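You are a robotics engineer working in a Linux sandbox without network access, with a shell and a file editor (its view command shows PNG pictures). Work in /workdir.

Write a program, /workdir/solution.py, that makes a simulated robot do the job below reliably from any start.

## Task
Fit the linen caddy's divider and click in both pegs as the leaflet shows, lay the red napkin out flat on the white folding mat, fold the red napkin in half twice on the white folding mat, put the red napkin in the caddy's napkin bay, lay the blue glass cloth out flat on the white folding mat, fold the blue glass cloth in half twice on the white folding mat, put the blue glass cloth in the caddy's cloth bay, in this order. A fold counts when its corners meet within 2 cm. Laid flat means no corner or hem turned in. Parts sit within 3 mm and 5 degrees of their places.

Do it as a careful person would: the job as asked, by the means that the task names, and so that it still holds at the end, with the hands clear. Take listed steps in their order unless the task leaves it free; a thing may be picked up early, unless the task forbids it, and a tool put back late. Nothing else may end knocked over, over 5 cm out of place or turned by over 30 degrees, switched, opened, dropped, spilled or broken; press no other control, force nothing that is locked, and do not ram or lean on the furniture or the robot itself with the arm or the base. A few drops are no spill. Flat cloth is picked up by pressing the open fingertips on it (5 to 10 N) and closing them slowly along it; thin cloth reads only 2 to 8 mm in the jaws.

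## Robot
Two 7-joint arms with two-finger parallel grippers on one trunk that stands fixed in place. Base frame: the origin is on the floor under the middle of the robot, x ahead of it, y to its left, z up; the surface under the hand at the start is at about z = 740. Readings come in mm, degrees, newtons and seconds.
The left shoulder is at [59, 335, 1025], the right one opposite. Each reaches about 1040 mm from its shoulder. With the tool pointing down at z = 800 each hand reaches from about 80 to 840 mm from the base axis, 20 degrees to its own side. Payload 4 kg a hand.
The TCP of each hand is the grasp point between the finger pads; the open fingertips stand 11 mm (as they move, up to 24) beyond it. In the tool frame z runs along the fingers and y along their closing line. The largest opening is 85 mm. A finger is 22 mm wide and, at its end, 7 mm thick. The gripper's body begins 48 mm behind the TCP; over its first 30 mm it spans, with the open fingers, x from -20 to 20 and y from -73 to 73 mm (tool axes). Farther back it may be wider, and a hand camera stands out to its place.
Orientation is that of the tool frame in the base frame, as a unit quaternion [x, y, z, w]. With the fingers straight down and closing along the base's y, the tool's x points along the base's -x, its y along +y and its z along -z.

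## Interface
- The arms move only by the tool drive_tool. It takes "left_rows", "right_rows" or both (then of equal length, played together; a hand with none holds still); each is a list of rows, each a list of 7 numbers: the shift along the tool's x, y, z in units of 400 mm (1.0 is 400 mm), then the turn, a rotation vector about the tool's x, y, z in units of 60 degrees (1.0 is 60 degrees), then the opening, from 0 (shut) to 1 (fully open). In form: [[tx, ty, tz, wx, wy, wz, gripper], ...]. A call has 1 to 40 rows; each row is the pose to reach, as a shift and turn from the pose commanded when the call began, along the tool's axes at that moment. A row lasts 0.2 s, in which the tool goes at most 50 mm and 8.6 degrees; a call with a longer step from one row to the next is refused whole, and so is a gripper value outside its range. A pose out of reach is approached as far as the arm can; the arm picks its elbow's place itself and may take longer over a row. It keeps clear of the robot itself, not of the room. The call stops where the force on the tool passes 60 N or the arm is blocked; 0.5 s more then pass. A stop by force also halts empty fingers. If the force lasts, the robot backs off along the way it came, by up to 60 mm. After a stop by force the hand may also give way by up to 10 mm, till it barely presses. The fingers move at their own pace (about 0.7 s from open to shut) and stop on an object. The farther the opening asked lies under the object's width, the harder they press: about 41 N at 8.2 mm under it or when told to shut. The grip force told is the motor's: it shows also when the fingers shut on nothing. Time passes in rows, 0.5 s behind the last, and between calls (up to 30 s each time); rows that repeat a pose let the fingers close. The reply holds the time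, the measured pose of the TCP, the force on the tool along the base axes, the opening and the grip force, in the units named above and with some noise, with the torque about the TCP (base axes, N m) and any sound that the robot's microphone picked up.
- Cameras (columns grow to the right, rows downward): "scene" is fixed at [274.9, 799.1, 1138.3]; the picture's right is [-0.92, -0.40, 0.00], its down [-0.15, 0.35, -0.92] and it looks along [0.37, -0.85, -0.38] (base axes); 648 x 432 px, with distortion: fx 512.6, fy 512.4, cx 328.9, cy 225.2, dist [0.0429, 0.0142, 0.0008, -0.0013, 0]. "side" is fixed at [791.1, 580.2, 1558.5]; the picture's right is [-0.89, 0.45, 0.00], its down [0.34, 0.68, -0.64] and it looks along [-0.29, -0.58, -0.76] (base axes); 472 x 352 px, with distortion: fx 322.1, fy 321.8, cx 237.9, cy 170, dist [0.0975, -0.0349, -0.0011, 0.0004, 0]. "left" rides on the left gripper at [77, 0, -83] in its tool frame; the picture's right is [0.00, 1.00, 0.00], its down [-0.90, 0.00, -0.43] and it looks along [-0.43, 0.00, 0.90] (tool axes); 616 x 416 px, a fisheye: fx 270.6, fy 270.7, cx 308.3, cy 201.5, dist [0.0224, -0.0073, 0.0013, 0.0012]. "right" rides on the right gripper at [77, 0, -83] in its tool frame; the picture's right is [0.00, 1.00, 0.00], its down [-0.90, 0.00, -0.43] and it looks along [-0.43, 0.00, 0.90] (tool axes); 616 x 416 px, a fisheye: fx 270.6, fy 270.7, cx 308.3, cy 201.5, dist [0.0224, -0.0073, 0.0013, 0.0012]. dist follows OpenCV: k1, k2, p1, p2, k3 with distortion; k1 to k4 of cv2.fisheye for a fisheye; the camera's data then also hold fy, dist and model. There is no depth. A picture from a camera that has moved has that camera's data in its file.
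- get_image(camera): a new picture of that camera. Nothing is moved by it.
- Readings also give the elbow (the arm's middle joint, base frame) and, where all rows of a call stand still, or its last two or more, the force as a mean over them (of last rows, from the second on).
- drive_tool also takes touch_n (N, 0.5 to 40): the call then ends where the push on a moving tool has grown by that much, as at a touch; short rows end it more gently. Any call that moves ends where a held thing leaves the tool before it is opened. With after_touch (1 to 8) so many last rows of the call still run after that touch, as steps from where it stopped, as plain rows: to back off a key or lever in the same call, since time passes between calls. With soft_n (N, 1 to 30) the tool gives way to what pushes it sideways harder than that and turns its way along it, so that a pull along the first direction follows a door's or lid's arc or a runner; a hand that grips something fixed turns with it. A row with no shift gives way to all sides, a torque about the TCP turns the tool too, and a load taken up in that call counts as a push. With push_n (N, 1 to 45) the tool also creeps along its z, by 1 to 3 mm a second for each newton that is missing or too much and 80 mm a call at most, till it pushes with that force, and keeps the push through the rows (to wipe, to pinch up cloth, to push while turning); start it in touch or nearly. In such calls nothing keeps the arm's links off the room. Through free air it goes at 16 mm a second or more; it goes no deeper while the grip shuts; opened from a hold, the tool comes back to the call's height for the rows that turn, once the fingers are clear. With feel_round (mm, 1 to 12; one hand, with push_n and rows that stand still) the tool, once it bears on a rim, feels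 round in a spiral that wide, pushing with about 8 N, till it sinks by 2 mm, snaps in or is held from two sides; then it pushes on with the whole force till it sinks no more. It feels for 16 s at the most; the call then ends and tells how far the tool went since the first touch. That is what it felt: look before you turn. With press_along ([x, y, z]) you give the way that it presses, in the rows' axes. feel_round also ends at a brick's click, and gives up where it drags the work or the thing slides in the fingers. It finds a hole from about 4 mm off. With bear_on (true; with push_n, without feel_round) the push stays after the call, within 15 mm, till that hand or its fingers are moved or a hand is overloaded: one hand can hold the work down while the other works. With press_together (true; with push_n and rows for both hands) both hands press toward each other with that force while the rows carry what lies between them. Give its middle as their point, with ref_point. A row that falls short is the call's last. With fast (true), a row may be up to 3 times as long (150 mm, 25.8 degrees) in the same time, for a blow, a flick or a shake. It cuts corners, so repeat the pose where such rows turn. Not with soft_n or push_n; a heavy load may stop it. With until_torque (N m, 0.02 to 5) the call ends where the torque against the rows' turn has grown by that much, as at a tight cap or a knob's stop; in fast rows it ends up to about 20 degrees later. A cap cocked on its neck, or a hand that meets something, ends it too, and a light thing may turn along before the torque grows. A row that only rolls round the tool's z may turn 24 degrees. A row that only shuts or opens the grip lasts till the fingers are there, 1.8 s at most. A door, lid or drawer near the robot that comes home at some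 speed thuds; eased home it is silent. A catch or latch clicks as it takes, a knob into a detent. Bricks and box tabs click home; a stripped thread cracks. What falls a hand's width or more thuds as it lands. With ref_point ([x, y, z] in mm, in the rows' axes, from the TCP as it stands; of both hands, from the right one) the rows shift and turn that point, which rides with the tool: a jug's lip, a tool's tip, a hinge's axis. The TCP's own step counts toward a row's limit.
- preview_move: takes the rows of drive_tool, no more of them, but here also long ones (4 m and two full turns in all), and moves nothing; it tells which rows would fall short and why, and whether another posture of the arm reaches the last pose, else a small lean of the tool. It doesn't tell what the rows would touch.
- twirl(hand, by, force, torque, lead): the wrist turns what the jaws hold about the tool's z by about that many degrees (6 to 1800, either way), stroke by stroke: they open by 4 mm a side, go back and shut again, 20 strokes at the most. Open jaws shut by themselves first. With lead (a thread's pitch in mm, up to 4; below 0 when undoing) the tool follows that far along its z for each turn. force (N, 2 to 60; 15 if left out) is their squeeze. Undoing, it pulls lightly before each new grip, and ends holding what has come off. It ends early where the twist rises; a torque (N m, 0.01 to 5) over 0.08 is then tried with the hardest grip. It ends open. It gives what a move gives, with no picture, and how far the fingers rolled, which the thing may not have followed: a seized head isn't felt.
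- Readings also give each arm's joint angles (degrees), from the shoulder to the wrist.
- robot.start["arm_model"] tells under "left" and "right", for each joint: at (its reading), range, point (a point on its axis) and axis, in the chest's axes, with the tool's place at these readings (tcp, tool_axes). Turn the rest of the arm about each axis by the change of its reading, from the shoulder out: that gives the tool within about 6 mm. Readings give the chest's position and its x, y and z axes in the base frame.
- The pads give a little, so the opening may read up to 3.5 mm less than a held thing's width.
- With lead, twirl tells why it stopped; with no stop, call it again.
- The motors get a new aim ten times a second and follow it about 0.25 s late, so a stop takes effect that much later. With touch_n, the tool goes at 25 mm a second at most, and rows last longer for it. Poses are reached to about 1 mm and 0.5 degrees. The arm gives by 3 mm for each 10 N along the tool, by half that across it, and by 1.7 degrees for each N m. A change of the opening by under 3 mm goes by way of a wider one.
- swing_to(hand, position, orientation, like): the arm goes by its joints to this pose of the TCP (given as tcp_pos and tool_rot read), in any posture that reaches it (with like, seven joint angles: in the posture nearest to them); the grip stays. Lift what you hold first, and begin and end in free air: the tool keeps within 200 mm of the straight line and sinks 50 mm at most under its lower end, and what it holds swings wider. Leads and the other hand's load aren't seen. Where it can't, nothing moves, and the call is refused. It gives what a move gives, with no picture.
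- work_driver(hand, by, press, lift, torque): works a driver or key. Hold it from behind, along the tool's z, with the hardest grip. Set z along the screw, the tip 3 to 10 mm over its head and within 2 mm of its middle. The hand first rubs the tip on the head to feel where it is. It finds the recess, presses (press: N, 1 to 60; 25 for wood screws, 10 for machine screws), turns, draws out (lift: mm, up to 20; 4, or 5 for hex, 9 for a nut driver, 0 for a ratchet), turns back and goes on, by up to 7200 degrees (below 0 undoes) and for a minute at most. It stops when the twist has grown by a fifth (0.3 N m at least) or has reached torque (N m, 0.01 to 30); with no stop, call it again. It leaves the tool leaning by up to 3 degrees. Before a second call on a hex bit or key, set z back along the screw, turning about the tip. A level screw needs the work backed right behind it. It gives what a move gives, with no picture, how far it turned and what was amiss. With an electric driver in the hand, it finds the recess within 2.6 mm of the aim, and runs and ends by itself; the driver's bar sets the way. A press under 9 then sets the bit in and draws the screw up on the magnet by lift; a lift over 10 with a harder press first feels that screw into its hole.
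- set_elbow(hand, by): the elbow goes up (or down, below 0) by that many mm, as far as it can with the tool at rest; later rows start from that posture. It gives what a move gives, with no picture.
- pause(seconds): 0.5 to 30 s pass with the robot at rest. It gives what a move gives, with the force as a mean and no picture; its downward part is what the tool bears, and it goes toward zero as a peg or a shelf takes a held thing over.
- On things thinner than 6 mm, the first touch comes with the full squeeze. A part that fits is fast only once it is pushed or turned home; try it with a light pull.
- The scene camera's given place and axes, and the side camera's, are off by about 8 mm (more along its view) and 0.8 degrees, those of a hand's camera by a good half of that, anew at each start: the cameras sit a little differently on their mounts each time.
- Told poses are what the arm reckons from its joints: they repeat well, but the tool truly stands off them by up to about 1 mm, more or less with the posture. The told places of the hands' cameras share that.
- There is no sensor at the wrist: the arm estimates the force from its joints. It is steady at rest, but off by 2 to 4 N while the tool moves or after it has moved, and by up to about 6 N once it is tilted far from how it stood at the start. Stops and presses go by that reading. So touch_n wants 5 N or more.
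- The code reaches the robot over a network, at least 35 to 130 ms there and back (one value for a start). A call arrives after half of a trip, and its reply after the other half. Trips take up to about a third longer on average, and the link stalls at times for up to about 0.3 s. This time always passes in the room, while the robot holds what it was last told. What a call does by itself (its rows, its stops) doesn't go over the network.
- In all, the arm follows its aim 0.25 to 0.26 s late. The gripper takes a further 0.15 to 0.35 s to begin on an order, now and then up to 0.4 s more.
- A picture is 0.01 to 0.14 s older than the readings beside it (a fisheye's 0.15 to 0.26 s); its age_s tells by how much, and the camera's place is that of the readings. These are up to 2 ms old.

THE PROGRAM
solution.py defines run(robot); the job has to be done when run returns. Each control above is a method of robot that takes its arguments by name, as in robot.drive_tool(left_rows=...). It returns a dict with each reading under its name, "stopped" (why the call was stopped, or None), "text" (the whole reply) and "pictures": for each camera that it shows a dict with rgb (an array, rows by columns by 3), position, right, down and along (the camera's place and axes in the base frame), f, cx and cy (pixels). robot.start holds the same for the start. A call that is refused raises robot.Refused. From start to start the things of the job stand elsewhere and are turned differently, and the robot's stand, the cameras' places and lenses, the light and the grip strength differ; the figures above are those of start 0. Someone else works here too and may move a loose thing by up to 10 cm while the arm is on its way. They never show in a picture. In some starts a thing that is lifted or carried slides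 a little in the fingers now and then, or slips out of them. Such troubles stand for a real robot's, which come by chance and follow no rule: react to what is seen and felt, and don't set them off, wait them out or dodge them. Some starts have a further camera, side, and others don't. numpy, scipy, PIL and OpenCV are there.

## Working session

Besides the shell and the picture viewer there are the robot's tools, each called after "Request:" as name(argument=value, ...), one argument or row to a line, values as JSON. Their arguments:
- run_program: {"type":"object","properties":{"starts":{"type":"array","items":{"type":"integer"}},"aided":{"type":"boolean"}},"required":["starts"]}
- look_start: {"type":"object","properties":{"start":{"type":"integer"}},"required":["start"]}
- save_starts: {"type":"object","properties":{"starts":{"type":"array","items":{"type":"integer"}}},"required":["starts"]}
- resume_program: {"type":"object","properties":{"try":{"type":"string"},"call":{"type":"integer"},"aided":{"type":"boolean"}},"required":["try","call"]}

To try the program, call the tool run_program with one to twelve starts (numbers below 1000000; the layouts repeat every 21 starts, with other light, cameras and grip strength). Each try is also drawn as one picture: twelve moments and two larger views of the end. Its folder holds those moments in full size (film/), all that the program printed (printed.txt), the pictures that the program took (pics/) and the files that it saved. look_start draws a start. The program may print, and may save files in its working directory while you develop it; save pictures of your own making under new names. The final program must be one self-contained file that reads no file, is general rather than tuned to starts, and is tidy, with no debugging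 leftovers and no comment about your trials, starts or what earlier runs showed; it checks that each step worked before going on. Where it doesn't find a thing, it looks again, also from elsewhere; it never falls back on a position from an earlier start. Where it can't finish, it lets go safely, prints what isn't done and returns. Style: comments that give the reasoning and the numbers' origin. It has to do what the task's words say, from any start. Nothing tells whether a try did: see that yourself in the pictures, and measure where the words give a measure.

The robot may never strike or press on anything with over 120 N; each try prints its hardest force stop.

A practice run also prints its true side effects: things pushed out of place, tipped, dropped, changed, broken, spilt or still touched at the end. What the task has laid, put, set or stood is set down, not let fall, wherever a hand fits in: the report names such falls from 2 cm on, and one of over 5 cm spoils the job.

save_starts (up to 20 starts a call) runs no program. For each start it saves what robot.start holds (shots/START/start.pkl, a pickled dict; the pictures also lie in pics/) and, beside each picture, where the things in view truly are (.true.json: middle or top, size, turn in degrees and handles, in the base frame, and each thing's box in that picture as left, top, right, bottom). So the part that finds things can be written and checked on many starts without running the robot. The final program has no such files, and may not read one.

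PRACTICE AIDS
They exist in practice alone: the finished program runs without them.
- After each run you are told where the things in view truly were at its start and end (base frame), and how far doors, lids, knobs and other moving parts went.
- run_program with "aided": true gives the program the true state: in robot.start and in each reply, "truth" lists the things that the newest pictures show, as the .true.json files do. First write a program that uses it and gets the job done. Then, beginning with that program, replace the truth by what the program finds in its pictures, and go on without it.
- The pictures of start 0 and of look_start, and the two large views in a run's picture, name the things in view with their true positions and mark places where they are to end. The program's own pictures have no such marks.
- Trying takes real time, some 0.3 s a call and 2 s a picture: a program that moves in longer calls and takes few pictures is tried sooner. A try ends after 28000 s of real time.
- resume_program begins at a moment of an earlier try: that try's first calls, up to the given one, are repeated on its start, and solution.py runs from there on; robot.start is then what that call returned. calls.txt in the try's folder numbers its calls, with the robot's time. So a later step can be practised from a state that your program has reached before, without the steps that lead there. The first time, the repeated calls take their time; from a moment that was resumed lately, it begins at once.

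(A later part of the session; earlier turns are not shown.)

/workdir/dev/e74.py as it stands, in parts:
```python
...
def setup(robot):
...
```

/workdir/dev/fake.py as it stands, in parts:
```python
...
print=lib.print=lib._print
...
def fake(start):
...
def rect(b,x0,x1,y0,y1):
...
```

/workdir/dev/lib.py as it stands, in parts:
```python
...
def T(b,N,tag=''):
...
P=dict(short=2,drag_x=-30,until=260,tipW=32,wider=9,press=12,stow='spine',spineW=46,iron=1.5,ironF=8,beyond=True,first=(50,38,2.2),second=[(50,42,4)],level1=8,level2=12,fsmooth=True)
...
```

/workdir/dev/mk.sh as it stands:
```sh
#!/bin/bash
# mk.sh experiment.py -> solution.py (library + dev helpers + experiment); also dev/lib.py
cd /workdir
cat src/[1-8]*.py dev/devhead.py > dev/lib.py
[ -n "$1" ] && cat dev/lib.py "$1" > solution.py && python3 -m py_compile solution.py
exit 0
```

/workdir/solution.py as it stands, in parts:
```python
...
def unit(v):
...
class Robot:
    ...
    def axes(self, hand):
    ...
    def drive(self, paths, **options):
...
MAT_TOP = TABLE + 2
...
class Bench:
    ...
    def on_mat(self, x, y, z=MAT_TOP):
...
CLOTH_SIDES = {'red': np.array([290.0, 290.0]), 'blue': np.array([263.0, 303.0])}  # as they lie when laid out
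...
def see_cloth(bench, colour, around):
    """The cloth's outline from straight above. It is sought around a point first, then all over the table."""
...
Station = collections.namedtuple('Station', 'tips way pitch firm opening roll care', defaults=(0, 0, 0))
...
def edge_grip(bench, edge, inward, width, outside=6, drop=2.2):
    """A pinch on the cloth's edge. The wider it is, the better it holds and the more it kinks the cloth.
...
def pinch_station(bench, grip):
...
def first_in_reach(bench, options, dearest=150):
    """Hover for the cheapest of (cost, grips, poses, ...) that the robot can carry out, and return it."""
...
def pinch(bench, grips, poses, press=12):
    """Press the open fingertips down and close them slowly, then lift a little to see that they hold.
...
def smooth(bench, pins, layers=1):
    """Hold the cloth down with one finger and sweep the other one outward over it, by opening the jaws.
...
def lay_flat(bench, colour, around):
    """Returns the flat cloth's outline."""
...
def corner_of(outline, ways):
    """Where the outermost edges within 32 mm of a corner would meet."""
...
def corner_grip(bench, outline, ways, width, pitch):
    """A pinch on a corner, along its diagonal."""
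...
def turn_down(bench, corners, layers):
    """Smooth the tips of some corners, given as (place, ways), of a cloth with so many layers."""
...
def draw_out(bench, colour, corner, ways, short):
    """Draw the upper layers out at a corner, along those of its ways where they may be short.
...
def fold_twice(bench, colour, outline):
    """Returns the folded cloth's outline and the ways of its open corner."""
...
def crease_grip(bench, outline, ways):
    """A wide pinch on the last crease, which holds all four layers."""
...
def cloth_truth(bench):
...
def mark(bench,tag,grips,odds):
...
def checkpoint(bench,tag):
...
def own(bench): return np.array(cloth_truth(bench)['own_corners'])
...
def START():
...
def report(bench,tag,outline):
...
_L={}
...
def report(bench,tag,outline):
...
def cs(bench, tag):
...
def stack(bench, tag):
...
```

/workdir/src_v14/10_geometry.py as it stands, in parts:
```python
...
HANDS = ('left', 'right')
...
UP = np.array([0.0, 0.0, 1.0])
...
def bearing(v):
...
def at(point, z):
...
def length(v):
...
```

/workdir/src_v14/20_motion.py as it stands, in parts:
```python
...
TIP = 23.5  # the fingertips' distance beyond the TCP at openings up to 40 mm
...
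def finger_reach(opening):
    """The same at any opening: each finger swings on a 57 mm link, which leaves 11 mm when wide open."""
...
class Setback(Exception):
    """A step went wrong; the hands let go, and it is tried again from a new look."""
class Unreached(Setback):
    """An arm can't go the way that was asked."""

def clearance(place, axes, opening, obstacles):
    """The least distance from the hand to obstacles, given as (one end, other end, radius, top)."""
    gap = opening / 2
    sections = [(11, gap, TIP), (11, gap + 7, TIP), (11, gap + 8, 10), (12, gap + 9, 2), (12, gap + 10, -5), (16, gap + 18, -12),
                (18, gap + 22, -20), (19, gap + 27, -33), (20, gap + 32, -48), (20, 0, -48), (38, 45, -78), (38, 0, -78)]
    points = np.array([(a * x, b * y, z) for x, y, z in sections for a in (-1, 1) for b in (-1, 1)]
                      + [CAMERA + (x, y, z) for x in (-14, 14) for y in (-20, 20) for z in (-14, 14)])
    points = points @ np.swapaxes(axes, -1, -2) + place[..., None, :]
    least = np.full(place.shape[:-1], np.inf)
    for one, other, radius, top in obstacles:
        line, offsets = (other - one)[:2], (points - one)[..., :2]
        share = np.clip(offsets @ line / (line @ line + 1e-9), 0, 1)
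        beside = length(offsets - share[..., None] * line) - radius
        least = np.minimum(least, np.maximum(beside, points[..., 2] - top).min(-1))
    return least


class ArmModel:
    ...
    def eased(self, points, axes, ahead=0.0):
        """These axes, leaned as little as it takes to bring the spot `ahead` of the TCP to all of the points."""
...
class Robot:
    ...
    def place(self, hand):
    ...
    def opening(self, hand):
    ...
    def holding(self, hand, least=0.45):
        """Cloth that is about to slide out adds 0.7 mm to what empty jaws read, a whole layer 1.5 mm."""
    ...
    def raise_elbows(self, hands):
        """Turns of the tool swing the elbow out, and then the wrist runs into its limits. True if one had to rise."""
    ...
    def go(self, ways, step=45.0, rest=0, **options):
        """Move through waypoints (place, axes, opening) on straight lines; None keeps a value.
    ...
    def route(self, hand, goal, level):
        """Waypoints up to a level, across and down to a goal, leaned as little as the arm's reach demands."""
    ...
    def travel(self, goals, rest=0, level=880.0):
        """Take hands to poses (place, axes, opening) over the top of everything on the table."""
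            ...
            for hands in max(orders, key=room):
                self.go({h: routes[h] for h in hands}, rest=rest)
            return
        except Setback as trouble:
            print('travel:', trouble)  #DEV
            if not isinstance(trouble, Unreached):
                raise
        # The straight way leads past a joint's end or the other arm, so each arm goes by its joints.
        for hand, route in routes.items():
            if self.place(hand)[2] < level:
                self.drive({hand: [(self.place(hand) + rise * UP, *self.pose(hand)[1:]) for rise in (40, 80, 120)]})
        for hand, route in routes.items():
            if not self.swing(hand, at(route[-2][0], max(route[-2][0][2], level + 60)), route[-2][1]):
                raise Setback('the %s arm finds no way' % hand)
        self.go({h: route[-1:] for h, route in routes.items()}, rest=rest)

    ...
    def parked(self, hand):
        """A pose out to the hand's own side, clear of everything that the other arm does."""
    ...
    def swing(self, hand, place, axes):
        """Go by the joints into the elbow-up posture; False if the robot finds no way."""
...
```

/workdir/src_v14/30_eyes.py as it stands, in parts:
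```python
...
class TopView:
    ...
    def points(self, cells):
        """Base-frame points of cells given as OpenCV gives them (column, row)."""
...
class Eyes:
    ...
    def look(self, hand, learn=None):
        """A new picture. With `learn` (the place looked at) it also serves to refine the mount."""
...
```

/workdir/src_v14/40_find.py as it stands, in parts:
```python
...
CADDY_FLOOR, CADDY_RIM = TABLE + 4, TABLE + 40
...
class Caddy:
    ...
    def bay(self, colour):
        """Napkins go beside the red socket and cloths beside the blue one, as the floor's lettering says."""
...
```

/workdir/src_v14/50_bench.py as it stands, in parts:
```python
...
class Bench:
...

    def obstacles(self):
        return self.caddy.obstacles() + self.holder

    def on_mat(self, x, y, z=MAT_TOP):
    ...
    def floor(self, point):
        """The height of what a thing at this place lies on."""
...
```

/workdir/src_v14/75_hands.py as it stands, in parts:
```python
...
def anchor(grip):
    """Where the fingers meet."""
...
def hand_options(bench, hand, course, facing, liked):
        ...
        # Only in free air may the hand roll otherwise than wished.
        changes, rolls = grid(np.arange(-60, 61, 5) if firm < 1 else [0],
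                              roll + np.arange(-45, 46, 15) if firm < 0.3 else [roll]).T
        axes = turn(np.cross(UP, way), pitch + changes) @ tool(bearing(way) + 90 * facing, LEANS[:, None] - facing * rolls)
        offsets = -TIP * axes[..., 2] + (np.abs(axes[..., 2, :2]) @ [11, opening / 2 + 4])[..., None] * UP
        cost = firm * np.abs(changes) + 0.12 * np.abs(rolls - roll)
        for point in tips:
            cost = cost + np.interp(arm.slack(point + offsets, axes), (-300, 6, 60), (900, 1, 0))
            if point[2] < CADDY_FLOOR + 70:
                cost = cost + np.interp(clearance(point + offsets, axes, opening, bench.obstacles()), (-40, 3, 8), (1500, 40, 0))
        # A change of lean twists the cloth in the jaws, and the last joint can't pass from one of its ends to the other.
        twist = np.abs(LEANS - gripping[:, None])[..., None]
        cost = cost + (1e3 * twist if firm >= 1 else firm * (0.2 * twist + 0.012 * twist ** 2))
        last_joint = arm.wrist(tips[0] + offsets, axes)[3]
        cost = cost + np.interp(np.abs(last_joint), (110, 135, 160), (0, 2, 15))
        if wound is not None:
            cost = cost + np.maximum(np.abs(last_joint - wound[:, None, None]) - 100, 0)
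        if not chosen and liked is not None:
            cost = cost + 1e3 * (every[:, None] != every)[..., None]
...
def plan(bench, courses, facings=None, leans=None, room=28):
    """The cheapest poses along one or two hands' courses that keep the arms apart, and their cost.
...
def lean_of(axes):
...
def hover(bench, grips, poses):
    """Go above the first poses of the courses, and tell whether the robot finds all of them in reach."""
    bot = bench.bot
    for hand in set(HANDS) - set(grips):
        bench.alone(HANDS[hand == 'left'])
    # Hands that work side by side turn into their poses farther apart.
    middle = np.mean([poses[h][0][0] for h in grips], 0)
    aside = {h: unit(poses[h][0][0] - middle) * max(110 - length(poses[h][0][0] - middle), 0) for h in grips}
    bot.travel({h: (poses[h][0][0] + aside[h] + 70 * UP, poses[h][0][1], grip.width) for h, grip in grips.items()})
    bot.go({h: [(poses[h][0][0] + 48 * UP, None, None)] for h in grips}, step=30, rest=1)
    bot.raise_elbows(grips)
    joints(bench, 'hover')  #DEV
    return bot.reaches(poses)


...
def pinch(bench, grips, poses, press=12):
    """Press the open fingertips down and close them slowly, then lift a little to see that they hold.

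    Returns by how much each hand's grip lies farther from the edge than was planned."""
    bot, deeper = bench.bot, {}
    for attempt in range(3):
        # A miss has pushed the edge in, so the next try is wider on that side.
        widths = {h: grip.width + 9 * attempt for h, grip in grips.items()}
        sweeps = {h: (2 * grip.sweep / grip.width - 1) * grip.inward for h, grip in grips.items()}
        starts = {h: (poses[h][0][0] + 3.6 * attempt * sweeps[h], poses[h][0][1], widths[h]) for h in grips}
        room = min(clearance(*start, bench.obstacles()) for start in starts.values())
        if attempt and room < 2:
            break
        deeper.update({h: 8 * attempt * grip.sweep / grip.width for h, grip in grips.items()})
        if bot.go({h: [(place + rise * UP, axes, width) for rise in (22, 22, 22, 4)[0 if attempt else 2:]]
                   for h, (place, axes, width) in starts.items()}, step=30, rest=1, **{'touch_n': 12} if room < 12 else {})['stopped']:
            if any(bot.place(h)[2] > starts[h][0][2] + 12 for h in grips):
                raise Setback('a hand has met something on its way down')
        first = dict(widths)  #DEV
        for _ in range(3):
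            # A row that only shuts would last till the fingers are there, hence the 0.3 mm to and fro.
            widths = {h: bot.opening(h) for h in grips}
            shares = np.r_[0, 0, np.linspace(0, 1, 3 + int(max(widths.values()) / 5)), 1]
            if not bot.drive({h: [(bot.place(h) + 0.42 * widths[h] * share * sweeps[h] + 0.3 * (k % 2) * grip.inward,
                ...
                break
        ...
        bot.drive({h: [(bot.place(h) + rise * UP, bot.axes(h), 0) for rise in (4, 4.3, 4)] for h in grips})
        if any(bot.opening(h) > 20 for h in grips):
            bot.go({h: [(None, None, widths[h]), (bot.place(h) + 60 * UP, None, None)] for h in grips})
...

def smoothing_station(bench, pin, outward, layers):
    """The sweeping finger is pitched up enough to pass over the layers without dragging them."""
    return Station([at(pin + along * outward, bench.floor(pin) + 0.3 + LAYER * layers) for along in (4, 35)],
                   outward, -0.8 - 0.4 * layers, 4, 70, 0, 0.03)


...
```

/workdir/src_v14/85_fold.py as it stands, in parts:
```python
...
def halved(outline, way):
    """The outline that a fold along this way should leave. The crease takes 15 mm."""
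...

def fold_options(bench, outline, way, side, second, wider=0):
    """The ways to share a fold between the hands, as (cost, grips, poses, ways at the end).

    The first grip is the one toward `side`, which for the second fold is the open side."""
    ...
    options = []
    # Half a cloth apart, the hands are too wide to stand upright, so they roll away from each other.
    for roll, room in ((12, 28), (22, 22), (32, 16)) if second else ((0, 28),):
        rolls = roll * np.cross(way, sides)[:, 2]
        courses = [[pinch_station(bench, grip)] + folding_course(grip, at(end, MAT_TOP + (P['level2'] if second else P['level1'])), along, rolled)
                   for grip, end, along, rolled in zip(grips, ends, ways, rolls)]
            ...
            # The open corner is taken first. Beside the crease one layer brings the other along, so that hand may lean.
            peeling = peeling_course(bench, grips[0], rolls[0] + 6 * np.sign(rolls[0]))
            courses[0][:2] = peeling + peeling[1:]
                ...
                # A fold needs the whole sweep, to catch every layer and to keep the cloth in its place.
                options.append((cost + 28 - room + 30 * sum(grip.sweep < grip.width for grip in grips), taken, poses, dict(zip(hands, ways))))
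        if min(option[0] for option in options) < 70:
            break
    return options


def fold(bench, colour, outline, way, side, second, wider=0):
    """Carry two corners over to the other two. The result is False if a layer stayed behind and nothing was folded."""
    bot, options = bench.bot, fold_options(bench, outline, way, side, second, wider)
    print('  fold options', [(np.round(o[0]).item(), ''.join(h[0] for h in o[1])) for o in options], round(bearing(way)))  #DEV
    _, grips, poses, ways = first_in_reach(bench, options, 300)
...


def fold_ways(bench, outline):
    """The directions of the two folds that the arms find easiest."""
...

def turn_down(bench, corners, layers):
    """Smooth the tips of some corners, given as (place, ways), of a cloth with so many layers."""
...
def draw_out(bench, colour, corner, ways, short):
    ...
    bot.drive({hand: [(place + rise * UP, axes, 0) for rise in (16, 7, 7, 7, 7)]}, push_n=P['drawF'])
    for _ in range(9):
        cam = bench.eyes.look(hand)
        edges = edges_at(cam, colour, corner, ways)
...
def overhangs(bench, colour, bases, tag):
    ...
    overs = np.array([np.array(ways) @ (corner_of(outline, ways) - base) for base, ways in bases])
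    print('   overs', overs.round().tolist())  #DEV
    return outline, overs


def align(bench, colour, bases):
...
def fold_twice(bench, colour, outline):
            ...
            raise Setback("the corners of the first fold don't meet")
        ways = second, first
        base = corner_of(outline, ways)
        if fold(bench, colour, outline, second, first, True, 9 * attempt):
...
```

```bash
cd /workdir; python3 - <<'E'
import re
def sub(f,a,b,n=1):
    s=open(f).read(); assert s.count(a)>=1,(f,a); open(f,'w').write(s.replace(a,b) if n==0 else s.replace(a,b,n))
sub('src/50_bench.py','''    def obstacles(self):
        return self.caddy.obstacles() + self.holder
''','''    def obstacles(self, work=None):
        """For `work` at a point outside the caddy, it counts as solid: a finger that lands inside would pinch its wall."""
        solid = [(self.caddy.bay('red'), self.caddy.bay('blue'), 97, CADDY_RIM)]
        return self.caddy.obstacles() + self.holder + solid * (work is not None and self.floor(work) != CADDY_FLOOR)
''')
sub('src/75_hands.py','clearance(point + offsets, axes, opening, bench.obstacles())','clearance(point + offsets, axes, opening, bench.obstacles(point))')
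sub('src/75_hands.py','''        starts = {h: (poses[h][0][0] + 3.6 * attempt * sweeps[h], poses[h][0][1], widths[h]) for h in grips}
        room = min(clearance(*start, bench.obstacles()) for start in starts.values())
''','''        starts = {h: (poses[h][0][0] + 3.6 * attempt * sweeps[h] - (TIP - finger_reach(widths[h])) * UP, poses[h][0][1], widths[h])
                  for h in grips}
        room = min(clearance(*starts[h], bench.obstacles(anchor(grip))) for h, grip in grips.items())
''')
sub('src/75_hands.py','''            # A row that only shuts would last till the fingers are there, hence the 0.3 mm to and fro.
            widths = {h: bot.opening(h) for h in grips}
            shares = np.r_[0, 0, np.linspace''','''            # The push takes a second to build up. A row that only shuts would last till the fingers are there, hence
            # the 0.3 mm to and fro.
            widths = {h: bot.opening(h) for h in grips}
            shares = np.r_[0, 0, 0, 0, np.linspace''')
sub('src/75_hands.py',"if any(bot.opening(h) > 20 for h in grips):","if any(bot.opening(h) > 16 for h in grips):")
sub('src/75_hands.py','''    bot.travel({h: (poses[h][0][0] + aside[h] + 70 * UP, poses[h][0][1], grip.width) for h, grip in grips.items()})
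    bot.go({h: [(poses[h][0][0] + 48 * UP, None, None)] for h in grips}, step=30, rest=1)
    bot.raise_elbows(grips)
''','''    above = {h: poses[h][0][0] + aside[h] + 70 * UP for h in grips}
    try:
        bot.travel({h: (above[h], bot.arm[h].eased([above[h]], poses[h][0][1]), grip.width) for h, grip in grips.items()})
        bot.go({h: [(poses[h][0][0] + 48 * UP, poses[h][0][1], None)] for h in grips}, step=30, rest=1)
    except Unreached:
        return False
    bot.raise_elbows(grips)
''')
sub('src/20_motion.py','''        for hand, route in routes.items():
            if not self.swing(hand, at(route[-2][0], max(route[-2][0][2], level + 60)), route[-2][1]):
                raise Setback('the %s arm finds no way' % hand)
        self.go({h: route[-1:] for h, route in routes.items()}, rest=rest)
''','''        above = {h: (at(route[-2][0], max(route[-2][0][2], level + 60)), route[-2][1]) for h, route in routes.items()}
        if not self.swing_all(above):
            self.swing_all({h: self.parked(h)[:2] for h in HANDS if not self.holding(h) and self.place(h)[2] > level - 10})
            if not self.swing_all(above):
                raise Unreached('the arms find no way')
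        self.go({h: route[-1:] for h, route in routes.items()}, rest=rest)

    def swing_all(self, poses):
        """An arm that finds the other one in its way tries again after that has gone."""
        waiting = list(poses)
        for hand in waiting + waiting[:-1]:
            if hand in waiting and self.swing(hand, *poses[hand]):
                waiting.remove(hand)
        return not waiting
''')
sub('src/75_hands.py','''def smoothing_station(bench, pin, outward, layers):''','''def smoothing_station(bench, pin, outward, layers):''')
sub('src/75_hands.py',"outward, -0.8 - 0.4 * layers, 4, 70, 0, 0.03)","outward, P.get('sweep_pitch', -0.8 - 0.4 * layers), 4, 70, 0, 0.03)")
# folding
sub('src/85_fold.py','''def fold_options(bench, outline, way, side, second, wider=0):
    """The ways to share a fold between the hands, as (cost, grips, poses, ways at the end).
''','''def fold_options(bench, outline, way, side, second, wider=0, enough=0):
    """The ways to share a fold between the hands, as (cost, grips, poses, ways at the end), until one costs less than `enough`.
''')
sub('src/85_fold.py','''    # Half a cloth apart, the hands are too wide to stand upright, so they roll away from each other.
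    for roll, room in ((12, 28), (22, 22), (32, 16)) if second else ((0, 28),):
        rolls = roll * np.cross(way, sides)[:, 2]
''','''    # Half a cloth apart, the hands are too wide to stand upright. They roll away from each other, or one gives way.
    for *rolls, room in ((12, 12, 28), (22, 22, 23), (36, 0, 22), (0, 36, 22), (48, -12, 18), (32, 32, 16)) if second else ((0, 0, 28),):
        rolls = rolls * np.cross(way, sides)[:, 2]
''')
sub('src/85_fold.py',"rolls[0] + 6 * np.sign(rolls[0])","rolls[0] + 6 * np.cross(way, side)[2]")
sub('src/85_fold.py',"        if min(option[0] for option in options) < 70:\n            break\n    return options","        if min(option[0] for option in options) < enough:\n            break\n    return options")
a=open('src/85_fold.py').read()
i=a.index('def fold_ways'); j=a.index('def turn_down')
a=a[:i]+'''def second_way(bench, outline, first):
    """The easier direction for the second fold, as (cost, way)."""
    ways = []
    # After a fold toward the right, the crease faces the caddy and the cloth needn't be turned round.
    for sign, extra in ((-1, 0), (1, 25)):
        way = sign * bench.mat_axes[:, 1]
        ways.append((extra + min(option[0] for option in fold_options(bench, outline, way, first, True, enough=50)), way))
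        print('   ways', round(bearing(first)), round(bearing(way)), np.round(ways[-1][0]))  #DEV
        if ways[0][0] < 50:
            break
    return min(ways, key=lambda way: way[0])


def fold_ways(bench, outline):
    """The directions of the two folds that the arms find easiest. Toward the robot, the corners end away from the holder."""
    x, y = bench.mat_axes.T[:2]
    plans = []
    for first, extra in ((-x, 0), (x, 15)):
        cost, second = second_way(bench, halved(outline, first), first)
        plans.append((cost + extra + min(option[0] for option in fold_options(bench, outline, first, y, False)), first, second))
        if plans[0][0] < 85:
            break
    return min(plans, key=lambda plan: plan[0])[1:]


'''+a[j:]
a=a.replace('''    print('   overs', overs.round().tolist())  #DEV
''','''    print('   overs', overs.round().tolist())  #DEV
    if overs.max() > 45 or overs.min() < -15:
        raise Setback('the cloth has shifted')
''')
a=a.replace('''        ways = second, first
        base = corner_of''','''        second = second_way(bench, outline, first)[1]
        ways = second, first
        base = corner_of''')
a=a.replace("    for _ in range(9):\n        cam = bench.eyes.look(hand)","    for _ in range(13):\n        cam = bench.eyes.look(hand)")
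open('src/85_fold.py','w').write(a)
E
cat > dev/f13.py <<'E'
from fake import *
import time
P.update(first=(((40, 4), (40, 4)), (6, 6), (-4, 2)), second=(((43,5), (40, 3)), (4, 1), (-15, -11)))
for s in map(int,sys.argv[1:]):
  for col in ('red','blue'):
    b,api=fake(s); o=rect(b,-149,149,-160,138) if col=='red' else rect(b,-138,138,-160,150); t=time.time()
    print('start',s,b.mat,col)
    first,second=fold_ways(b,o); print('  chosen',round(bearing(first)),round(bearing(second)),'%.1fs'%(time.time()-t))
    h=halved(o,first); t=time.time()
    opt=fold_options(b,h,second,first,True); print('   ',[round(min(o[0],999)) for o in opt],'%.1fs'%(time.time()-t))
    c,g,p,w=min(opt,key=lambda o:o[0])
    print('    ',np.round(c),[(k,'lean',[round(lean_of(q[1])) for q in p[k]]) for k in g] if p else None)
E
dev/mk.sh dev/e74.py; cd dev; python3 f13.py 11 10 5 1 16 2>&1 | cut -c1-220
```

```text
start 11 [598. -35. 742.] red
   ways -180 -90 38.0
  chosen -180 -90 3.1s
    [58, 222, 38, 193, 29, 181, 404, 312, 21, 189, 44, 206] 6.6s
     21.0 [('left', 'lean', [0, -53, -53, -48, -44, -44, -48, -47, -43, -26]), ('right', 'lean', [-8, -8, 4, 4, 4, 4, 4, 4, 4, -8])]
start 11 [598. -35. 742.] blue
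   ways -180 -90 56.0
   ways -180 90 168.0
   ways 0 -90 334.0
   ways 0 90 326.0
  chosen -180 -90 32.4s
    [999, 999, 77, 228, 64, 211, 416, 317, 56, 215, 83, 242] 6.3s
     56.0 [('left', 'lean', [-4, -57, -57, -52, -48, -48, -48, -47, -43, -26]), ('right', 'lean', [-12, -12, 0, 0, 0, 0, 0, 0, 0, -11])]
start 10 [598. -85. 742.] red
   ways -180 -90 26.0
  chosen -180 -90 3.0s
    [65, 241, 26, 234, 20, 218, 384, 297, 24, 222, 42, 246] 6.5s
     20.0 [('left', 'lean', [0, -41, -41, -36, -36, -36, -36, -36, -35, -21]), ('right', 'lean', [-12, -12, -12, -12, -12, -12, -12, -12, -12, -11])]
start 10 [598. -85. 742.] blue
   ways -180 -90 50.0
   ways 0 -90 354.0
   ways 0 90 350.0
  chosen -180 -90 23.9s
    [999, 999, 55, 267, 50, 249, 679, 328, 51, 257, 97, 281] 7.9s
     50.0 [('left', 'lean', [-4, -45, -45, -40, -40, -40, -40, -40, -39, -24]), ('right', 'lean', [-12, -12, -12, -12, -12, -12, -12, -12, -12, -11])]
start 5 [ 548. -185.  742.] red
   ways -180 -90 23.0
  chosen -180 -90 7.4s
    [999, 759, 835, 285, 109, 320, 999, 428, 23, 285, 551, 322] 8.5s
     23.0 [('left', 'lean', [0, -53, -53, -44, -44, -40, -44, -43, -43, -22]), ('right', 'lean', [-4, -4, 8, 8, 8, 8, 8, 8, 8, -4])]
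start 5 [ 548. -185.  742.] blue
   ways -180 -90 56.0
   ways -180 90 109.0
   ways 0 -90 78.0
   ways 0 90 140.0
  chosen -180 -90 34.0s
    [999, 999, 688, 296, 68, 999, 999, 490, 56, 461, 350, 320] 7.9s
     56.0 [('left', 'lean', [-4, -57, -57, -48, -44, -44, -44, -43, -47, -26]), ('right', 'lean', [-8, -8, 4, 4, 4, 4, 4, 4, 4, -8])]
start 1 [ 398. -135.  742.] red
   ways -180 -90 85.0
   ways -180 90 97.0
   ways 0 -90 12.0
  chosen 0 -90 17.4s
    [254, 12, 216, 13, 288, 65, 213, 11, 265, 186, 239, 26] 6.6s
     11.0 [('right', 'lean', [0, -6, -6, 0, 0, 0, 0, 0, 0, 0]), ('left', 'lean', [0, 0, -36, -36, -36, -36, -32, -32, -31, -21])]
start 1 [ 398. -135.  742.] blue
   ways -180 -90 122.0
   ways -180 90 166.0
   ways 0 -90 43.0
  chosen 0 -90 20.7s
    [512, 94, 232, 43, 267, 112, 245, 56, 281, 281, 253, 57] 6.8s
     43.0 [('right', 'lean', [-4, -32, -32, -26, -26, -26, -26, -26, -25, -14]), ('left', 'lean', [-8, -8, -30, -30, -30, -30, -30, -30, -29, -22])]
start 16 [447.  15. 742.] red
   ways -180 -90 43.0
  chosen -180 -90 2.1s
    [142, 43, 136, 42, 151, 57, 167, 54, 177, 70, 150, 53] 6.3s
     42.0 [('right', 'lean', [0, -23, -23, -22, -22, -22, -22, -22, -22, -19]), ('left', 'lean', [0, 0, -22, -22, -22, -22, -22, -22, -21, -10])]
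start 16 [447.  15. 742.] blue
   ways -180 -90 72.0
   ways -180 90 67.0
   ways 0 -90 102.0
   ways 0 90 67.0
  chosen -180 90 18.9s
    [102, 999, 42, 127, 62, 144, 62, 204, 92, 172, 53, 134] 6.3s
     42.0 [('left', 'lean', [0, -23, -23, -22, -22, -22, -22, -22, -21, -23]), ('right', 'lean', [-4, -4, -26, -26, -26, -26, -26, -26, -25, -14])]
```

```bash
cd /workdir; python3 - <<'E'
def sub(f,a,b,n=1):
    s=open(f).read(); assert s.count(a)>=1,(f,a); open(f,'w').write(s.replace(a,b) if n==0 else s.replace(a,b,n))
sub('src/50_bench.py','''    def obstacles(self, work=None):
        """For `work` at a point outside the caddy, it counts as solid: a finger that lands inside would pinch its wall."""
        solid = [(self.caddy.bay('red'), self.caddy.bay('blue'), 97, CADDY_RIM)]
        return self.caddy.obstacles() + self.holder + solid * (work is not None and self.floor(work) != CADDY_FLOOR)
''','''    def obstacles(self):
        return self.caddy.obstacles() + self.holder

    def obstacles_near(self, point):
        """Those that a hand at work on this point can meet.

        From outside the caddy counts as solid, since a finger that landed inside would pinch its wall."""
        solid = [(self.caddy.bay('red'), self.caddy.bay('blue'), 97, CADDY_RIM)] * (self.floor(point) != CADDY_FLOOR)
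        return [each for each in self.obstacles() + solid if beside(point, *each[:3]) < 140]
''')
sub('src/75_hands.py','bench.obstacles(point)','bench.obstacles_near(point)')
sub('src/75_hands.py','bench.obstacles(anchor(grip))','bench.obstacles_near(anchor(grip))')
sub('src/20_motion.py','''def clearance(place''','''def beside(points, one, other, radius):
    """How far points lie outside a strip of this radius, seen from above."""
    line, offsets = (other - one)[:2], (points - one)[..., :2]
    share = np.clip(offsets @ line / (line @ line + 1e-9), 0, 1)
    return length(offsets - share[..., None] * line) - radius


def clearance(place''')
sub('src/20_motion.py','''        line, offsets = (other - one)[:2], (points - one)[..., :2]
        share = np.clip(offsets @ line / (line @ line + 1e-9), 0, 1)
        beside = length(offsets - share[..., None] * line) - radius
        least = np.minimum(least, np.maximum(beside, points[..., 2] - top).min(-1))
''','''        least = np.minimum(least, np.maximum(beside(points, one, other, radius), points[..., 2] - top).min(-1))
''')
sub('src/75_hands.py','''            if point[2] < CADDY_FLOOR + 70:
                cost = cost + np.interp(clearance(point + offsets, axes, opening, bench.obstacles_near(point)), (-40, 3, 8), (1500, 40, 0))
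''','''            obstacles = bench.obstacles_near(point) if point[2] < CADDY_FLOOR + 70 else []
            if obstacles:
                cost = cost + np.interp(clearance(point + offsets, axes, opening, obstacles), (-40, 3, 8), (1500, 40, 0))
''')
sub('src/85_fold.py',"options.append((cost + 28 - room + 30 *","options.append((cost + 28 - room + 0.3 * np.abs(rolls).max() + 30 *")
sub('src/85_fold.py',"enough=50","enough=60")
sub('src/85_fold.py',"if ways[0][0] < 50:","if ways[0][0] < 70:")
sub('src/85_fold.py',"if plans[0][0] < 85:","if plans[0][0] < 105:")
sub('src/85_fold.py',"fold_options(bench, outline, way, side, second, wider)\n","fold_options(bench, outline, way, side, second, wider, 30)\n")
E
dev/mk.sh dev/e74.py; cd dev; cat > prof.py <<'E'
from fake import *
import cProfile,pstats
P.update(first=(((40, 4), (40, 4)), (6, 6), (-4, 2)), second=(((43,5), (40, 3)), (4, 1), (-15, -11)))
b,api=fake(11); o=rect(b,-138,138,-160,150); h=halved(o,-np.eye(3)[0])
pr=cProfile.Profile(); pr.enable(); fold_options(b,h,-np.eye(3)[1],-np.eye(3)[0],True); pr.disable()
pstats.Stats(pr).sort_stats('tottime').print_stats(12)
E
python3 prof.py | tail -22 | cut -c1-150; sed -n 1,119p ../src/10_geometry.py
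```

```text
         1752206 function calls (1746590 primitive calls) in 3.981 seconds

   Ordered by: internal time
   List reduced from 165 to 12 due to restriction <12>

   ncalls  tottime  percall  cumtime  percall filename:lineno(function)
    63000    0.884    0.000    0.884    0.000 {method 'reduce' of 'numpy.ufunc' objects}
     1368    0.800    0.001    1.345    0.001 /workdir/dev/lib.py:140(beside)
       60    0.238    0.004    1.639    0.027 /workdir/dev/lib.py:147(clearance)
     9590    0.208    0.000    0.590    0.000 /workdir/dev/lib.py:205(elbow)
       24    0.154    0.006    2.760    0.115 /workdir/dev/lib.py:1126(hand_options)
    22124    0.113    0.000    0.422    0.000 /workdir/dev/lib.py:16(unit)
     8858    0.090    0.000    1.055    0.000 /workdir/dev/lib.py:229(balls)


import collections
import itertools

import numpy as np
import cv2
from scipy import ndimage, optimize
from scipy.spatial.transform import Rotation

HANDS = ('left', 'right')
SIDE = {'left': 1, 'right': -1}
UP = np.array([0.0, 0.0, 1.0])


# ---------------------------------------------------------------- geometry

def unit(v):
    v = np.asarray(v, float)
    return v / (np.linalg.norm(v, axis=-1, keepdims=True) + 1e-12)


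def heading(degrees):
    """Level unit vector; 0 is straight ahead, 90 is the robot's left."""
    return np.array([np.cos(np.radians(degrees)), np.sin(np.radians(degrees)), 0.0])


def bearing(v):
    return float(np.degrees(np.arctan2(v[1], v[0])))


def wrap(degrees, period=360.0):
    return (degrees + period / 2) % period - period / 2


def at(point, z):
    return np.array([point[0], point[1], z], float)


def grid(*values):
    return np.stack(np.meshgrid(*values, indexing='ij'), -1).reshape(-1, len(values)).astype(float)


def length(v):
    return np.linalg.norm(v, axis=-1)


def angle(a, b):
    return np.degrees(np.arccos(np.clip((unit(a) * unit(b)).sum(-1), -1, 1)))


def turn(axis, degrees):
    cross, radians = np.cross(np.eye(3), unit(axis)), np.radians(degrees)[..., None, None]
    return np.eye(3) + np.sin(radians) * cross + (1 - np.cos(radians)) * (cross @ cross)


def tool(yaw, lean=0.0):
    """Tool axes with the fingers down and the camera on the side `yaw`.

    `lean` swings the fingertips toward that side. It turns about the closing line, so both
    fingertips stay at one height."""
    return turn(UP, yaw) @ turn([0, 1, 0], -lean) @ np.diag([1.0, -1.0, -1.0])


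def leaning(yaw, lean):
    """Like tool(), with the fingertips swung along a level vector whose length is in degrees."""
    return Rotation.from_rotvec(np.radians(np.cross(lean, UP))).as_matrix() @ tool(yaw)


def yaw_and_lean(axes):
    """The inverse of leaning()."""
    level = at(axes[:, 2], 0)
    lean = unit(level) * np.degrees(np.arctan2(np.linalg.norm(level), -axes[2, 2]))
    return bearing(Rotation.from_rotvec(np.radians(np.cross(UP, lean))).apply(axes[:, 0])), lean


def project(cam, points):
    """Pixels at which a camera shows points of the base frame."""
    d = np.asarray(points, float) - cam['position']
    x, y, z = d @ cam['right'], d @ cam['down'], d @ cam['along']
    k = cam['dist']
    if cam['model'] == 'fisheye':
        r = np.hypot(x, y) + 1e-9
        t = np.arctan2(r, z)
        t2 = t * t
        s = t * (1 + t2 * (k[0] + t2 * (k[1] + t2 * (k[2] + t2 * k[3])))) / r
        u, v = x * s, y * s
    else:
        z = np.maximum(z, 1e-3)
        x, y = np.clip(x / z, -2, 2), np.clip(y / z, -2, 2)
        r2 = x * x + y * y
        s = 1 + r2 * (k[0] + r2 * (k[1] + r2 * k[4]))
        u = x * s + 2 * k[2] * x * y + k[3] * (r2 + 2 * x * x)
        v = y * s + k[2] * (r2 + 2 * y * y) + 2 * k[3] * x * y
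    return np.stack([cam['f'] * u + cam['cx'], cam['fy'] * v + cam['cy']], -1)


def rays(cam, pixels):
    """Unit directions in the base frame along which pixels look."""
    pixels = np.asarray(pixels, float)
    flat = pixels.reshape(-1, 2)
    x, y = (flat[:, 0] - cam['cx']) / cam['f'], (flat[:, 1] - cam['cy']) / cam['fy']
    k = cam['dist']
    if cam['model'] == 'fisheye':
        r = np.hypot(x, y) + 1e-12
        t = r
        for _ in range(6):
            t2 = t * t
            t = r / (1 + t2 * (k[0] + t2 * (k[1] + t2 * (k[2] + t2 * k[3]))))
        d = np.stack([np.sin(t) * x / r, np.sin(t) * y / r, np.cos(t)], -1)
    else:
        q = cv2.undistortPoints(np.stack([x, y], -1)[:, None], np.eye(3), np.array(k, float))[:, 0]
        d = unit(np.c_[q, np.ones(len(q))])
    return (d @ np.array([cam['right'], cam['down'], cam['along']])).reshape(*pixels.shape[:-1], 3)


def on_level(cam, pixels, z):
    """Where pixels meet the level plane at height z."""
    d = rays(cam, pixels)
    return cam['position'] + d * ((z - cam['position'][2]) / np.minimum(d[..., 2], -1e-3))[..., None]
```

```bash
cd /workdir; cat > dev/e75.py <<'E'
import traceback
exec(open('/dev/null').read())
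E
sed -n '1,/return bench/p' dev/e74.py > dev/setup_part.py; cat dev/setup_part.py > dev/e75.py; cat >> dev/e75.py <<'E'
_odds = corner_odds
def aided_odds(bench):
    def corner_odds(outline, trail):
        vertices, odds = _odds(outline, trail); t = cloth_truth(bench)
        if not t: return vertices, odds
        T = np.array(t['own_corners'])
        return vertices, [0.95 if length((T - v.point)[:, :2]).min() < 18 else min(o, 0.5) for v, o in zip(vertices, odds)]
    globals()['corner_odds'] = corner_odds
def offsets(bench):
    T = own(bench); S = _L['stack']; return (T[S[1:]] - T[S[0]]) @ np.array([_L['second'], _L['first']]).T
VAR = dict(A=('crease', 50, 5, 8), B=('crease', 34, 2.5, 8), C=('crease', 36, 3.3, 16), D=('crease', 66, 5.5, 16), E=('closed', 46, 4, 12), F=('edge', 68, 5.6, 14), G=('open', 64, 5.3, 14))
def relay(bench, colour, outline, ways, name):
    bot = bench.bot; where, W, drop, press = VAR[name]
    if where in ('crease', 'edge'):
        w = ways if where == 'crease' else (-ways[0], ways[1])
        grip = crease_grip(bench, outline, w); grip = edge_grip(bench, grip.edge, grip.inward, W, 7, drop)._replace(care=0.3 if where == 'edge' else 0.05)
    else:
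        w = (-ways[0], -ways[1]) if where == 'closed' else ways
        grip = corner_grip(bench, outline, w, W, np.degrees(drop / W))
    way = -grip.inward; depth = np.ptp(outline.rim @ way); hem = (W - 7) / 2; hang = depth - hem
    far = bench.on_mat(0, -20) + depth / 2 * way + ((grip.edge - outline.middle) @ np.cross(UP, way)) * np.cross(UP, way)
    start = at(anchor(grip), MAT_TOP)
    lifted, above = start + 45 * grip.inward + (hang + 30) * UP, far - (hang + 30) * way + (hang + 30) * UP
    course = [pinch_station(bench, grip), Station([start + 12 * grip.inward + 70 * UP], grip.inward, -20, 0.29), Station([lifted], grip.inward, -15, 0.29), Station([above], grip.inward, -15, 0.29)]
    course += [Station([far - back * way + rise * UP], grip.inward, -pitch, firm, opening) for back, rise, pitch, firm, opening in ((hang + 20, hang + 8, 15, 0.29, 0), (hang - 8, hang - 15, 15, 0.29, 0), (72, 65, 15, 0.6, 0), (hem + 3, 35, 8, 0.6, 0), (hem + 3, 13, 8, 0.6, 16))]
    options = []
    for hand in HANDS:
        cost, poses = plan(bench, {hand: course}); options.append((cost, {hand: grip}, poses))
    before = offsets(bench)
    cost, grips, poses = first_in_reach(bench, options, 250); hand, = grips
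    print('RELAY', name, 'cost %.0f' % cost, 'sweep', grip.sweep); mark(bench, name, [grip], [grip.sweep])
    pinch(bench, grips, poses, press)
    bot.go({hand: poses[hand][1:4]}, step=28, rest=4); stack(bench, 'hanging'); o = bot.opening(hand)
    bot.go({hand: poses[hand][4:]}, step=20, rest=2)
    bot.drive({hand: [(bot.place(hand) - back * bot.axes(hand)[:, 2], bot.axes(hand), 16) for back in (0, 0.3, 0, 0.3, 4, 12, 24, 40, 70)]})
    stack(bench, 'free'); print('RESULT', name, colour, 'jaws', o, 'change', (offsets(bench) - before).round().astype(int).tolist())
    outline = see_cloth(bench, colour, bench.mat); report(bench, 'TWICE', outline)
    return outline
def run(robot):
    bench = setup(robot); k = START() // 21; aided_odds(bench)
    colour = 'blue' if k % 2 else 'red'; bench.colour = colour
    if colour == 'blue': P['drag_x'] = 90
    P.update(until=330, drawF=7.5, first=(((40, 4), (40, 4)), (6, 6), (-4, 2)), second=(((42, 5), (40, 3)), (4, 1), (-15, -11)))
    try:
        outline = lay_flat(bench, colour, bench.on_mat(0, -350)); checkpoint(bench, 'flat'); cs(bench, 'FLAT')
        outline, ways = fold_twice(bench, colour, outline)
        P['sweep_pitch'] = (-0.3, -1.2)[k // 2 % 2]; print('SWEEP', P['sweep_pitch'])
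        smooth(bench, [(corner_of(outline, ways) - 52 * unit(sum(ways)), unit(sum(ways)))], 4); stack(bench, 'swept'); del P['sweep_pitch']
        outline = see_cloth(bench, colour, outline.middle); report(bench, 'TWICE', outline)
        order = ['BCEF', 'CDBG', 'EBAF', 'DECG', 'BDEF', 'CEBG'][k % 6]
        for name in order:
            if bench.bot.state['time_s'] > 620: break
            outline = relay(bench, colour, outline, ways, name)
            if outline.area > 0.36 * CLOTH_SIDES[colour].prod(): break
            if name == 'G':
                turn_down(bench, [(corner_of(outline, ways), ways)], 4); stack(bench, 'smoothed')
            elif name != 'F' and offsets(bench)[2].min() < -14:
                draw_out(bench, colour, corner_of(outline, ways), ways, np.array([True, True]))
                outline = see_cloth(bench, colour, outline.middle); report(bench, 'TWICE', outline)
    except Setback as e: print('SETBACK', e)
    except Exception: print(traceback.format_exc())
E
dev/mk.sh dev/e75.py; python3 -c "import ast;ast.parse(open('solution.py').read())"; python3 -c "
print([21*k+l for k,l in zip(range(145,157),(11,0,5,1,8,16,4,3,17,13,14,19))])"
```

```text
[3056, 3066, 3092, 3109, 3137, 3166, 3175, 3195, 3230, 3247, 3269, 3295]
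```

Request:
run_program(
  starts=[3056,3066,3092,3109,3137,3166,3175,3195,3230,3247,3269,3295],
  aided=true,
)

```text
start 3056: the program ran to its end; ended at 452 s after 181 calls; force stops 0; side effects: none; picture: runs/075_start3056/film.png
truly, at the start (base frame, mm): caddy divider middle [825.0, -35.0, 779.0], turned -90.0 degrees; red marker peg middle [662.0, -164.0, 756.0], turned -58.0 degrees; blue marker peg middle [897.0, 53.0, 754.0], turned -162.0 degrees; red napkin middle [548.0, -328.0, 759.0], its own corners [[570.0, -340.0, 741.0], [472.0, -248.0, 741.0], [467.0, -292.0, 741.0], [542.0, -377.0, 741.0]], 25% lying open; white folding mat top [597.0, -35.0, 742.0], turned 90.0 degrees; caddy's napkin bay top [539.0, 253.0, 744.0], turned 90.0 degrees; blue glass cloth middle [691.0, -462.0, 762.0], its own corners [[621.0, -461.0, 743.0], [660.0, -524.0, 741.0], [742.0, -514.0, 741.0], [677.0, -440.0, 741.0]], 23% lying open; caddy's cloth bay top [735.0, 253.0, 744.0], turned 90.0 degrees; linen caddy middle [637.0, 265.0, 760.0], turned 0.0 degrees; parts holder middle [808.0, -35.0, 754.0], turned -90.0 degrees
truly, at the end (base frame, mm): caddy divider middle [825.0, -35.0, 779.0], turned -90.0 degrees; red marker peg middle [503.0, -694.0, 750.0], turned -142.0 degrees; blue marker peg middle [897.0, 53.0, 754.0], turned -162.0 degrees; red napkin middle [548.0, -328.0, 759.0], its own corners [[570.0, -340.0, 741.0], [475.0, -245.0, 741.0], [467.0, -292.0, 741.0], [542.0, -377.0, 741.0]], 26% lying open; white folding mat top [597.0, -35.0, 742.0], turned 90.0 degrees; caddy's napkin bay top [539.0, 253.0, 744.0], turned 90.0 degrees; blue glass cloth middle [531.0, -71.0, 745.0], its own corners [[460.0, 65.0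, 743.0], [470.0, -215.0, 742.0], [450.0, -195.0, 747.0], [464.0, 79.0, 753.0]], 54% lying open; caddy's cloth bay top [735.0, 253.0, 744.0], turned 90.0 degrees; parts holder middle [808.0, -35.0, 754.0], turned -90.0 degrees; linen caddy middle [637.0, 265.0, 760.0], turned 0.0 degrees; leaflet middle [1036.0, 90.0, 873.0], turned -87.0 degrees
truly, parts that move: brown mailer right inner wall turns from 90 (shut) to 0 (open) degrees: 0 at the start, 0 to 0 on the way, 0 at the end; brown mailer right wall top turns from 90 (shut) to 0 (open) degrees: 0 at the start, 0 to 0 on the way, 0 at the end; brown mailer right front ear turns from 90 (shut) to 0 (open) degrees: -0 at the start, -0 to -0 on the way, -0 at the end; brown mailer right outer wall turns from 90 (shut) to 0 (open) degrees: -0 at the start, -0 to -0 on the way, -0 at the end; brown mailer right back ear turns from 90 (shut) to 0 (open) degrees: 0 at the start, 0 to 0 on the way, 0 at the end; brown mailer front wall turns from 90 (shut) to 0 (open) degrees: 0 at the start, 0 to 0 on the way, 0 at the end

start 3066: the program ran to its end; ended at 473 s after 246 calls; force stops 0; side effects: none; picture: runs/075_start3066/film.png
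truly, at the start (base frame, mm): caddy divider middle [737.0, -29.0, 779.0], turned -86.0 degrees; red marker peg middle [802.0, -79.0, 754.0], turned -17.0 degrees; blue marker peg middle [627.0, -157.0, 756.0], turned 151.0 degrees; red napkin middle [448.0, -328.0, 759.0], its own corners [[470.0, -340.0, 741.0], [373.0, -248.0, 741.0], [367.0, -292.0, 741.0], [442.0, -376.0, 741.0]], 25% lying open; white folding mat top [498.0, -35.0, 742.0], turned 90.0 degrees; caddy's napkin bay top [439.0, 253.0, 744.0], turned 90.0 degrees; blue glass cloth middle [591.0, -462.0, 762.0], its own corners [[521.0, -461.0, 743.0], [561.0, -524.0, 741.0], [643.0, -514.0, 741.0], [577.0, -440.0, 741.0]], 23% lying open; caddy's cloth bay top [635.0, 253.0, 744.0], turned 90.0 degrees; linen caddy middle [537.0, 266.0, 760.0], turned 0.0 degrees; parts holder middle [720.0, -30.0, 754.0], turned -86.0 degrees
truly, at the end (base frame, mm): caddy divider middle [737.0, -29.0, 779.0], turned -86.0 degrees; red marker peg middle [802.0, -79.0, 754.0], turned -17.0 degrees; blue marker peg middle [416.0, -669.0, 754.0], turned -150.0 degrees; red napkin middle [418.0, -33.0, 745.0], its own corners [[355.0, 105.0, 744.0], [360.0, -184.0, 758.0], [315.0, -145.0, 743.0], [401.0, 106.0, 744.0]], 52% lying open; white folding mat top [498.0, -35.0, 742.0], turned 90.0 degrees; caddy's napkin bay top [439.0, 253.0, 744.0], turned 90.0 degrees; blue glass cloth middle [591.0, -462.0, 762.0], its own corners [[521.0, -461.0, 743.0], [561.0, -524.0, 741.0], [643.0, -514.0, 741.0], [577.0, -440.0, 741.0]], 23% lying open; caddy's cloth bay top [635.0, 253.0, 744.0], turned 90.0 degrees; descaler carton middle [439.0, 540.0, 749.0], turned -4.0 degrees; test strip case middle [564.0, 545.0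, 748.0], turned 5.0 degrees; brown mailer right inner wall middle [462.0, 652.0, 741.0], turned to 0.0 degrees (shut 90.0, open 0.0); brown mailer right wall top middle [462.0, 689.0, 741.0], turned to 0.0 degrees (shut 90.0, open 0.0); brown mailer right outer wall middle [462.0, 727.0, 741.0], turned to -0.0 degrees (shut 90.0, open 0.0); brown mailer right back ear middle [549.0, 741.0, 741.0], turned to 0.0 degrees (shut 90.0, open 0.0); brown mailer right front ear middle [375.0, 741.0, 741.0], turned to -0.0 degrees (shut 90.0, open 0.0); linen caddy middle [537.0, 266.0, 760.0], turned 0.0 degrees
truly, parts that move: brown mailer right inner wall turns from 90 (shut) to 0 (open) degrees: 0 at the start, 0 to 0 on the way, 0 at the end; brown mailer right wall top turns from 90 (shut) to 0 (open) degrees: 0 at the start, 0 to 0 on the way, 0 at the end; brown mailer right outer wall turns from 90 (shut) to 0 (open) degrees: -0 at the start, -0 to -0 on the way, -0 at the end; brown mailer right back ear turns from 90 (shut) to 0 (open) degrees: 0 at the start, 0 to 0 on the way, 0 at the end; brown mailer right front ear turns from 90 (shut) to 0 (open) degrees: -0 at the start, -0 to -0 on the way, -0 at the end; brown mailer right lid wing turns from 90 (shut) to 0 (open) degrees: 0 at the start, 0 to 0 on the way, 0 at the end

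start 3092: the program ran to its end; ended at 497 s after 240 calls; force stops 0; side effects: none; picture: runs/075_start3092/film.png
truly, at the start (base frame, mm): caddy divider middle [771.0, -146.0, 779.0], turned -90.0 degrees; red marker peg middle [860.0, -223.0, 754.0], turned 11.0 degrees; blue marker peg middle [665.0, -257.0, 756.0], turned -57.0 degrees; red napkin middle [498.0, -478.0, 759.0], its own corners [[520.0, -490.0, 741.0], [423.0, -398.0, 741.0], [417.0, -442.0, 741.0], [492.0, -526.0, 741.0]], 25% lying open; white folding mat top [548.0, -185.0, 742.0], turned 90.0 degrees; caddy's napkin bay top [489.0, 103.0, 744.0], turned 90.0 degrees; blue glass cloth middle [641.0, -612.0, 762.0], its own corners [[571.0, -611.0, 743.0], [611.0, -674.0, 741.0], [693.0, -664.0, 741.0], [627.0, -590.0, 741.0]], 23% lying open; caddy's cloth bay top [685.0, 103.0, 744.0], turned 90.0 degrees; linen caddy middle [587.0, 116.0, 760.0], turned 0.0 degrees; parts holder middle [754.0, -146.0, 754.0], turned -90.0 degrees
truly, at the end (base frame, mm): caddy divider middle [771.0, -146.0, 779.0], turned -90.0 degrees; red marker peg middle [860.0, -223.0, 754.0], turned 11.0 degrees; blue marker peg middle [605.0, -208.0, 752.0], turned -2.0 degrees; red napkin middle [498.0, -478.0, 759.0], its own corners [[520.0, -490.0, 741.0], [423.0, -398.0, 741.0], [417.0, -442.0, 741.0], [492.0, -526.0, 741.0]], 25% lying open; white folding mat top [548.0, -185.0, 742.0], turned 90.0 degrees; caddy's napkin bay top [489.0, 103.0, 744.0], turned 90.0 degrees; blue glass cloth middle [567.0, -210.0, 755.0], its own corners [[559.0, -279.0, 743.0], [575.0, -184.0, 748.0], [514.0, -251.0, 743.0], [616.0, -174.0, 763.0]], 26% lying open; caddy's cloth bay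 top [685.0, 103.0, 744.0], turned 90.0 degrees; brown mailer right wall top middle [512.0, 539.0, 741.0], turned to 0.0 degrees (shut 90.0, open 0.0); brown mailer right inner wall middle [512.0, 502.0, 741.0], turned to 0.0 degrees (shut 90.0, open 0.0); brown mailer right outer wall middle [512.0, 577.0, 741.0], turned to -0.0 degrees (shut 90.0, open 0.0); brown mailer right front ear middle [425.0, 591.0, 741.0], turned to -0.0 degrees (shut 90.0, open 0.0); descaler carton middle [489.0, 390.0, 749.0], turned -4.0 degrees; brown mailer right back ear middle [599.0, 591.0, 741.0], turned to 0.0 degrees (shut 90.0, open 0.0); parts holder middle [754.0, -146.0, 754.0], turned -90.0 degrees; brown mailer middle [512.0, 710.0, 741.0], turned -90.0 degrees
truly, parts that move: brown mailer right inner wall turns from 90 (shut) to 0 (open) degrees: 0 at the start, 0 to 0 on the way, 0 at the end; brown mailer right wall top turns from 90 (shut) to 0 (open) degrees: 0 at the start, 0 to 0 on the way, 0 at the end; brown mailer right outer wall turns from 90 (shut) to 0 (open) degrees: -0 at the start, -0 to -0 on the way, -0 at the end; brown mailer right front ear turns from 90 (shut) to 0 (open) degrees: -0 at the start, -0 to -0 on the way, -0 at the end; brown mailer right back ear turns from 90 (shut) to 0 (open) degrees: 0 at the start, 0 to 0 on the way, 0 at the end; brown mailer front wall turns from 90 (shut) to 0 (open) degrees: 0 at the start, 0 to 0 on the way, 0 at the end

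start 3109: the program ran to its end; ended at 598 s after 281 calls; force stops 0; side effects: none; picture: runs/075_start3109/film.png
truly, at the start (base frame, mm): caddy divider middle [625.0, -135.0, 779.0], turned -90.0 degrees; red marker peg middle [500.0, -258.0, 756.0], turned -87.0 degrees; blue marker peg middle [430.0, -168.0, 756.0], turned 79.0 degrees; red napkin middle [348.0, -428.0, 759.0], its own corners [[370.0, -440.0, 741.0], [272.0, -348.0, 741.0], [267.0, -392.0, 741.0], [342.0, -477.0, 741.0]], 25% lying open; white folding mat top [397.0, -135.0, 742.0], turned 90.0 degrees; caddy's napkin bay top [339.0, 153.0, 744.0], turned 90.0 degrees; blue glass cloth middle [491.0, -562.0, 762.0], its own corners [[421.0, -561.0, 743.0], [460.0, -624.0, 741.0], [542.0, -614.0, 741.0], [477.0, -540.0, 741.0]], 23% lying open; caddy's cloth bay top [535.0, 153.0, 744.0], turned 90.0 degrees; test strip case middle [464.0, 445.0, 748.0], turned 5.0 degrees; descaler carton middle [339.0, 440.0, 749.0], turned -4.0 degrees; brown mailer right inner wall middle [362.0, 552.0, 741.0], turned to 0.0 degrees (shut 90.0, open 0.0); brown mailer right lid wing middle [537.0, 647.0, 741.0], turned to 0.0 degrees (shut 90.0, open 0.0); brown mailer right back ear middle [449.0, 641.0, 741.0], turned to 0.0 degrees (shut 90.0, open 0.0); brown mailer right wall top middle [362.0, 589.0, 741.0], turned to 0.0 degrees (shut 90.0, open 0.0); brown mailer right outer wall middle [362.0, 627.0, 741.0], turned to -0.0 degrees (shut 90.0, open 0.0); brown mailer lid middle [537.0, 760.0, 741.0], turned to -0.0 degrees (shut 90.0, open 0.0)
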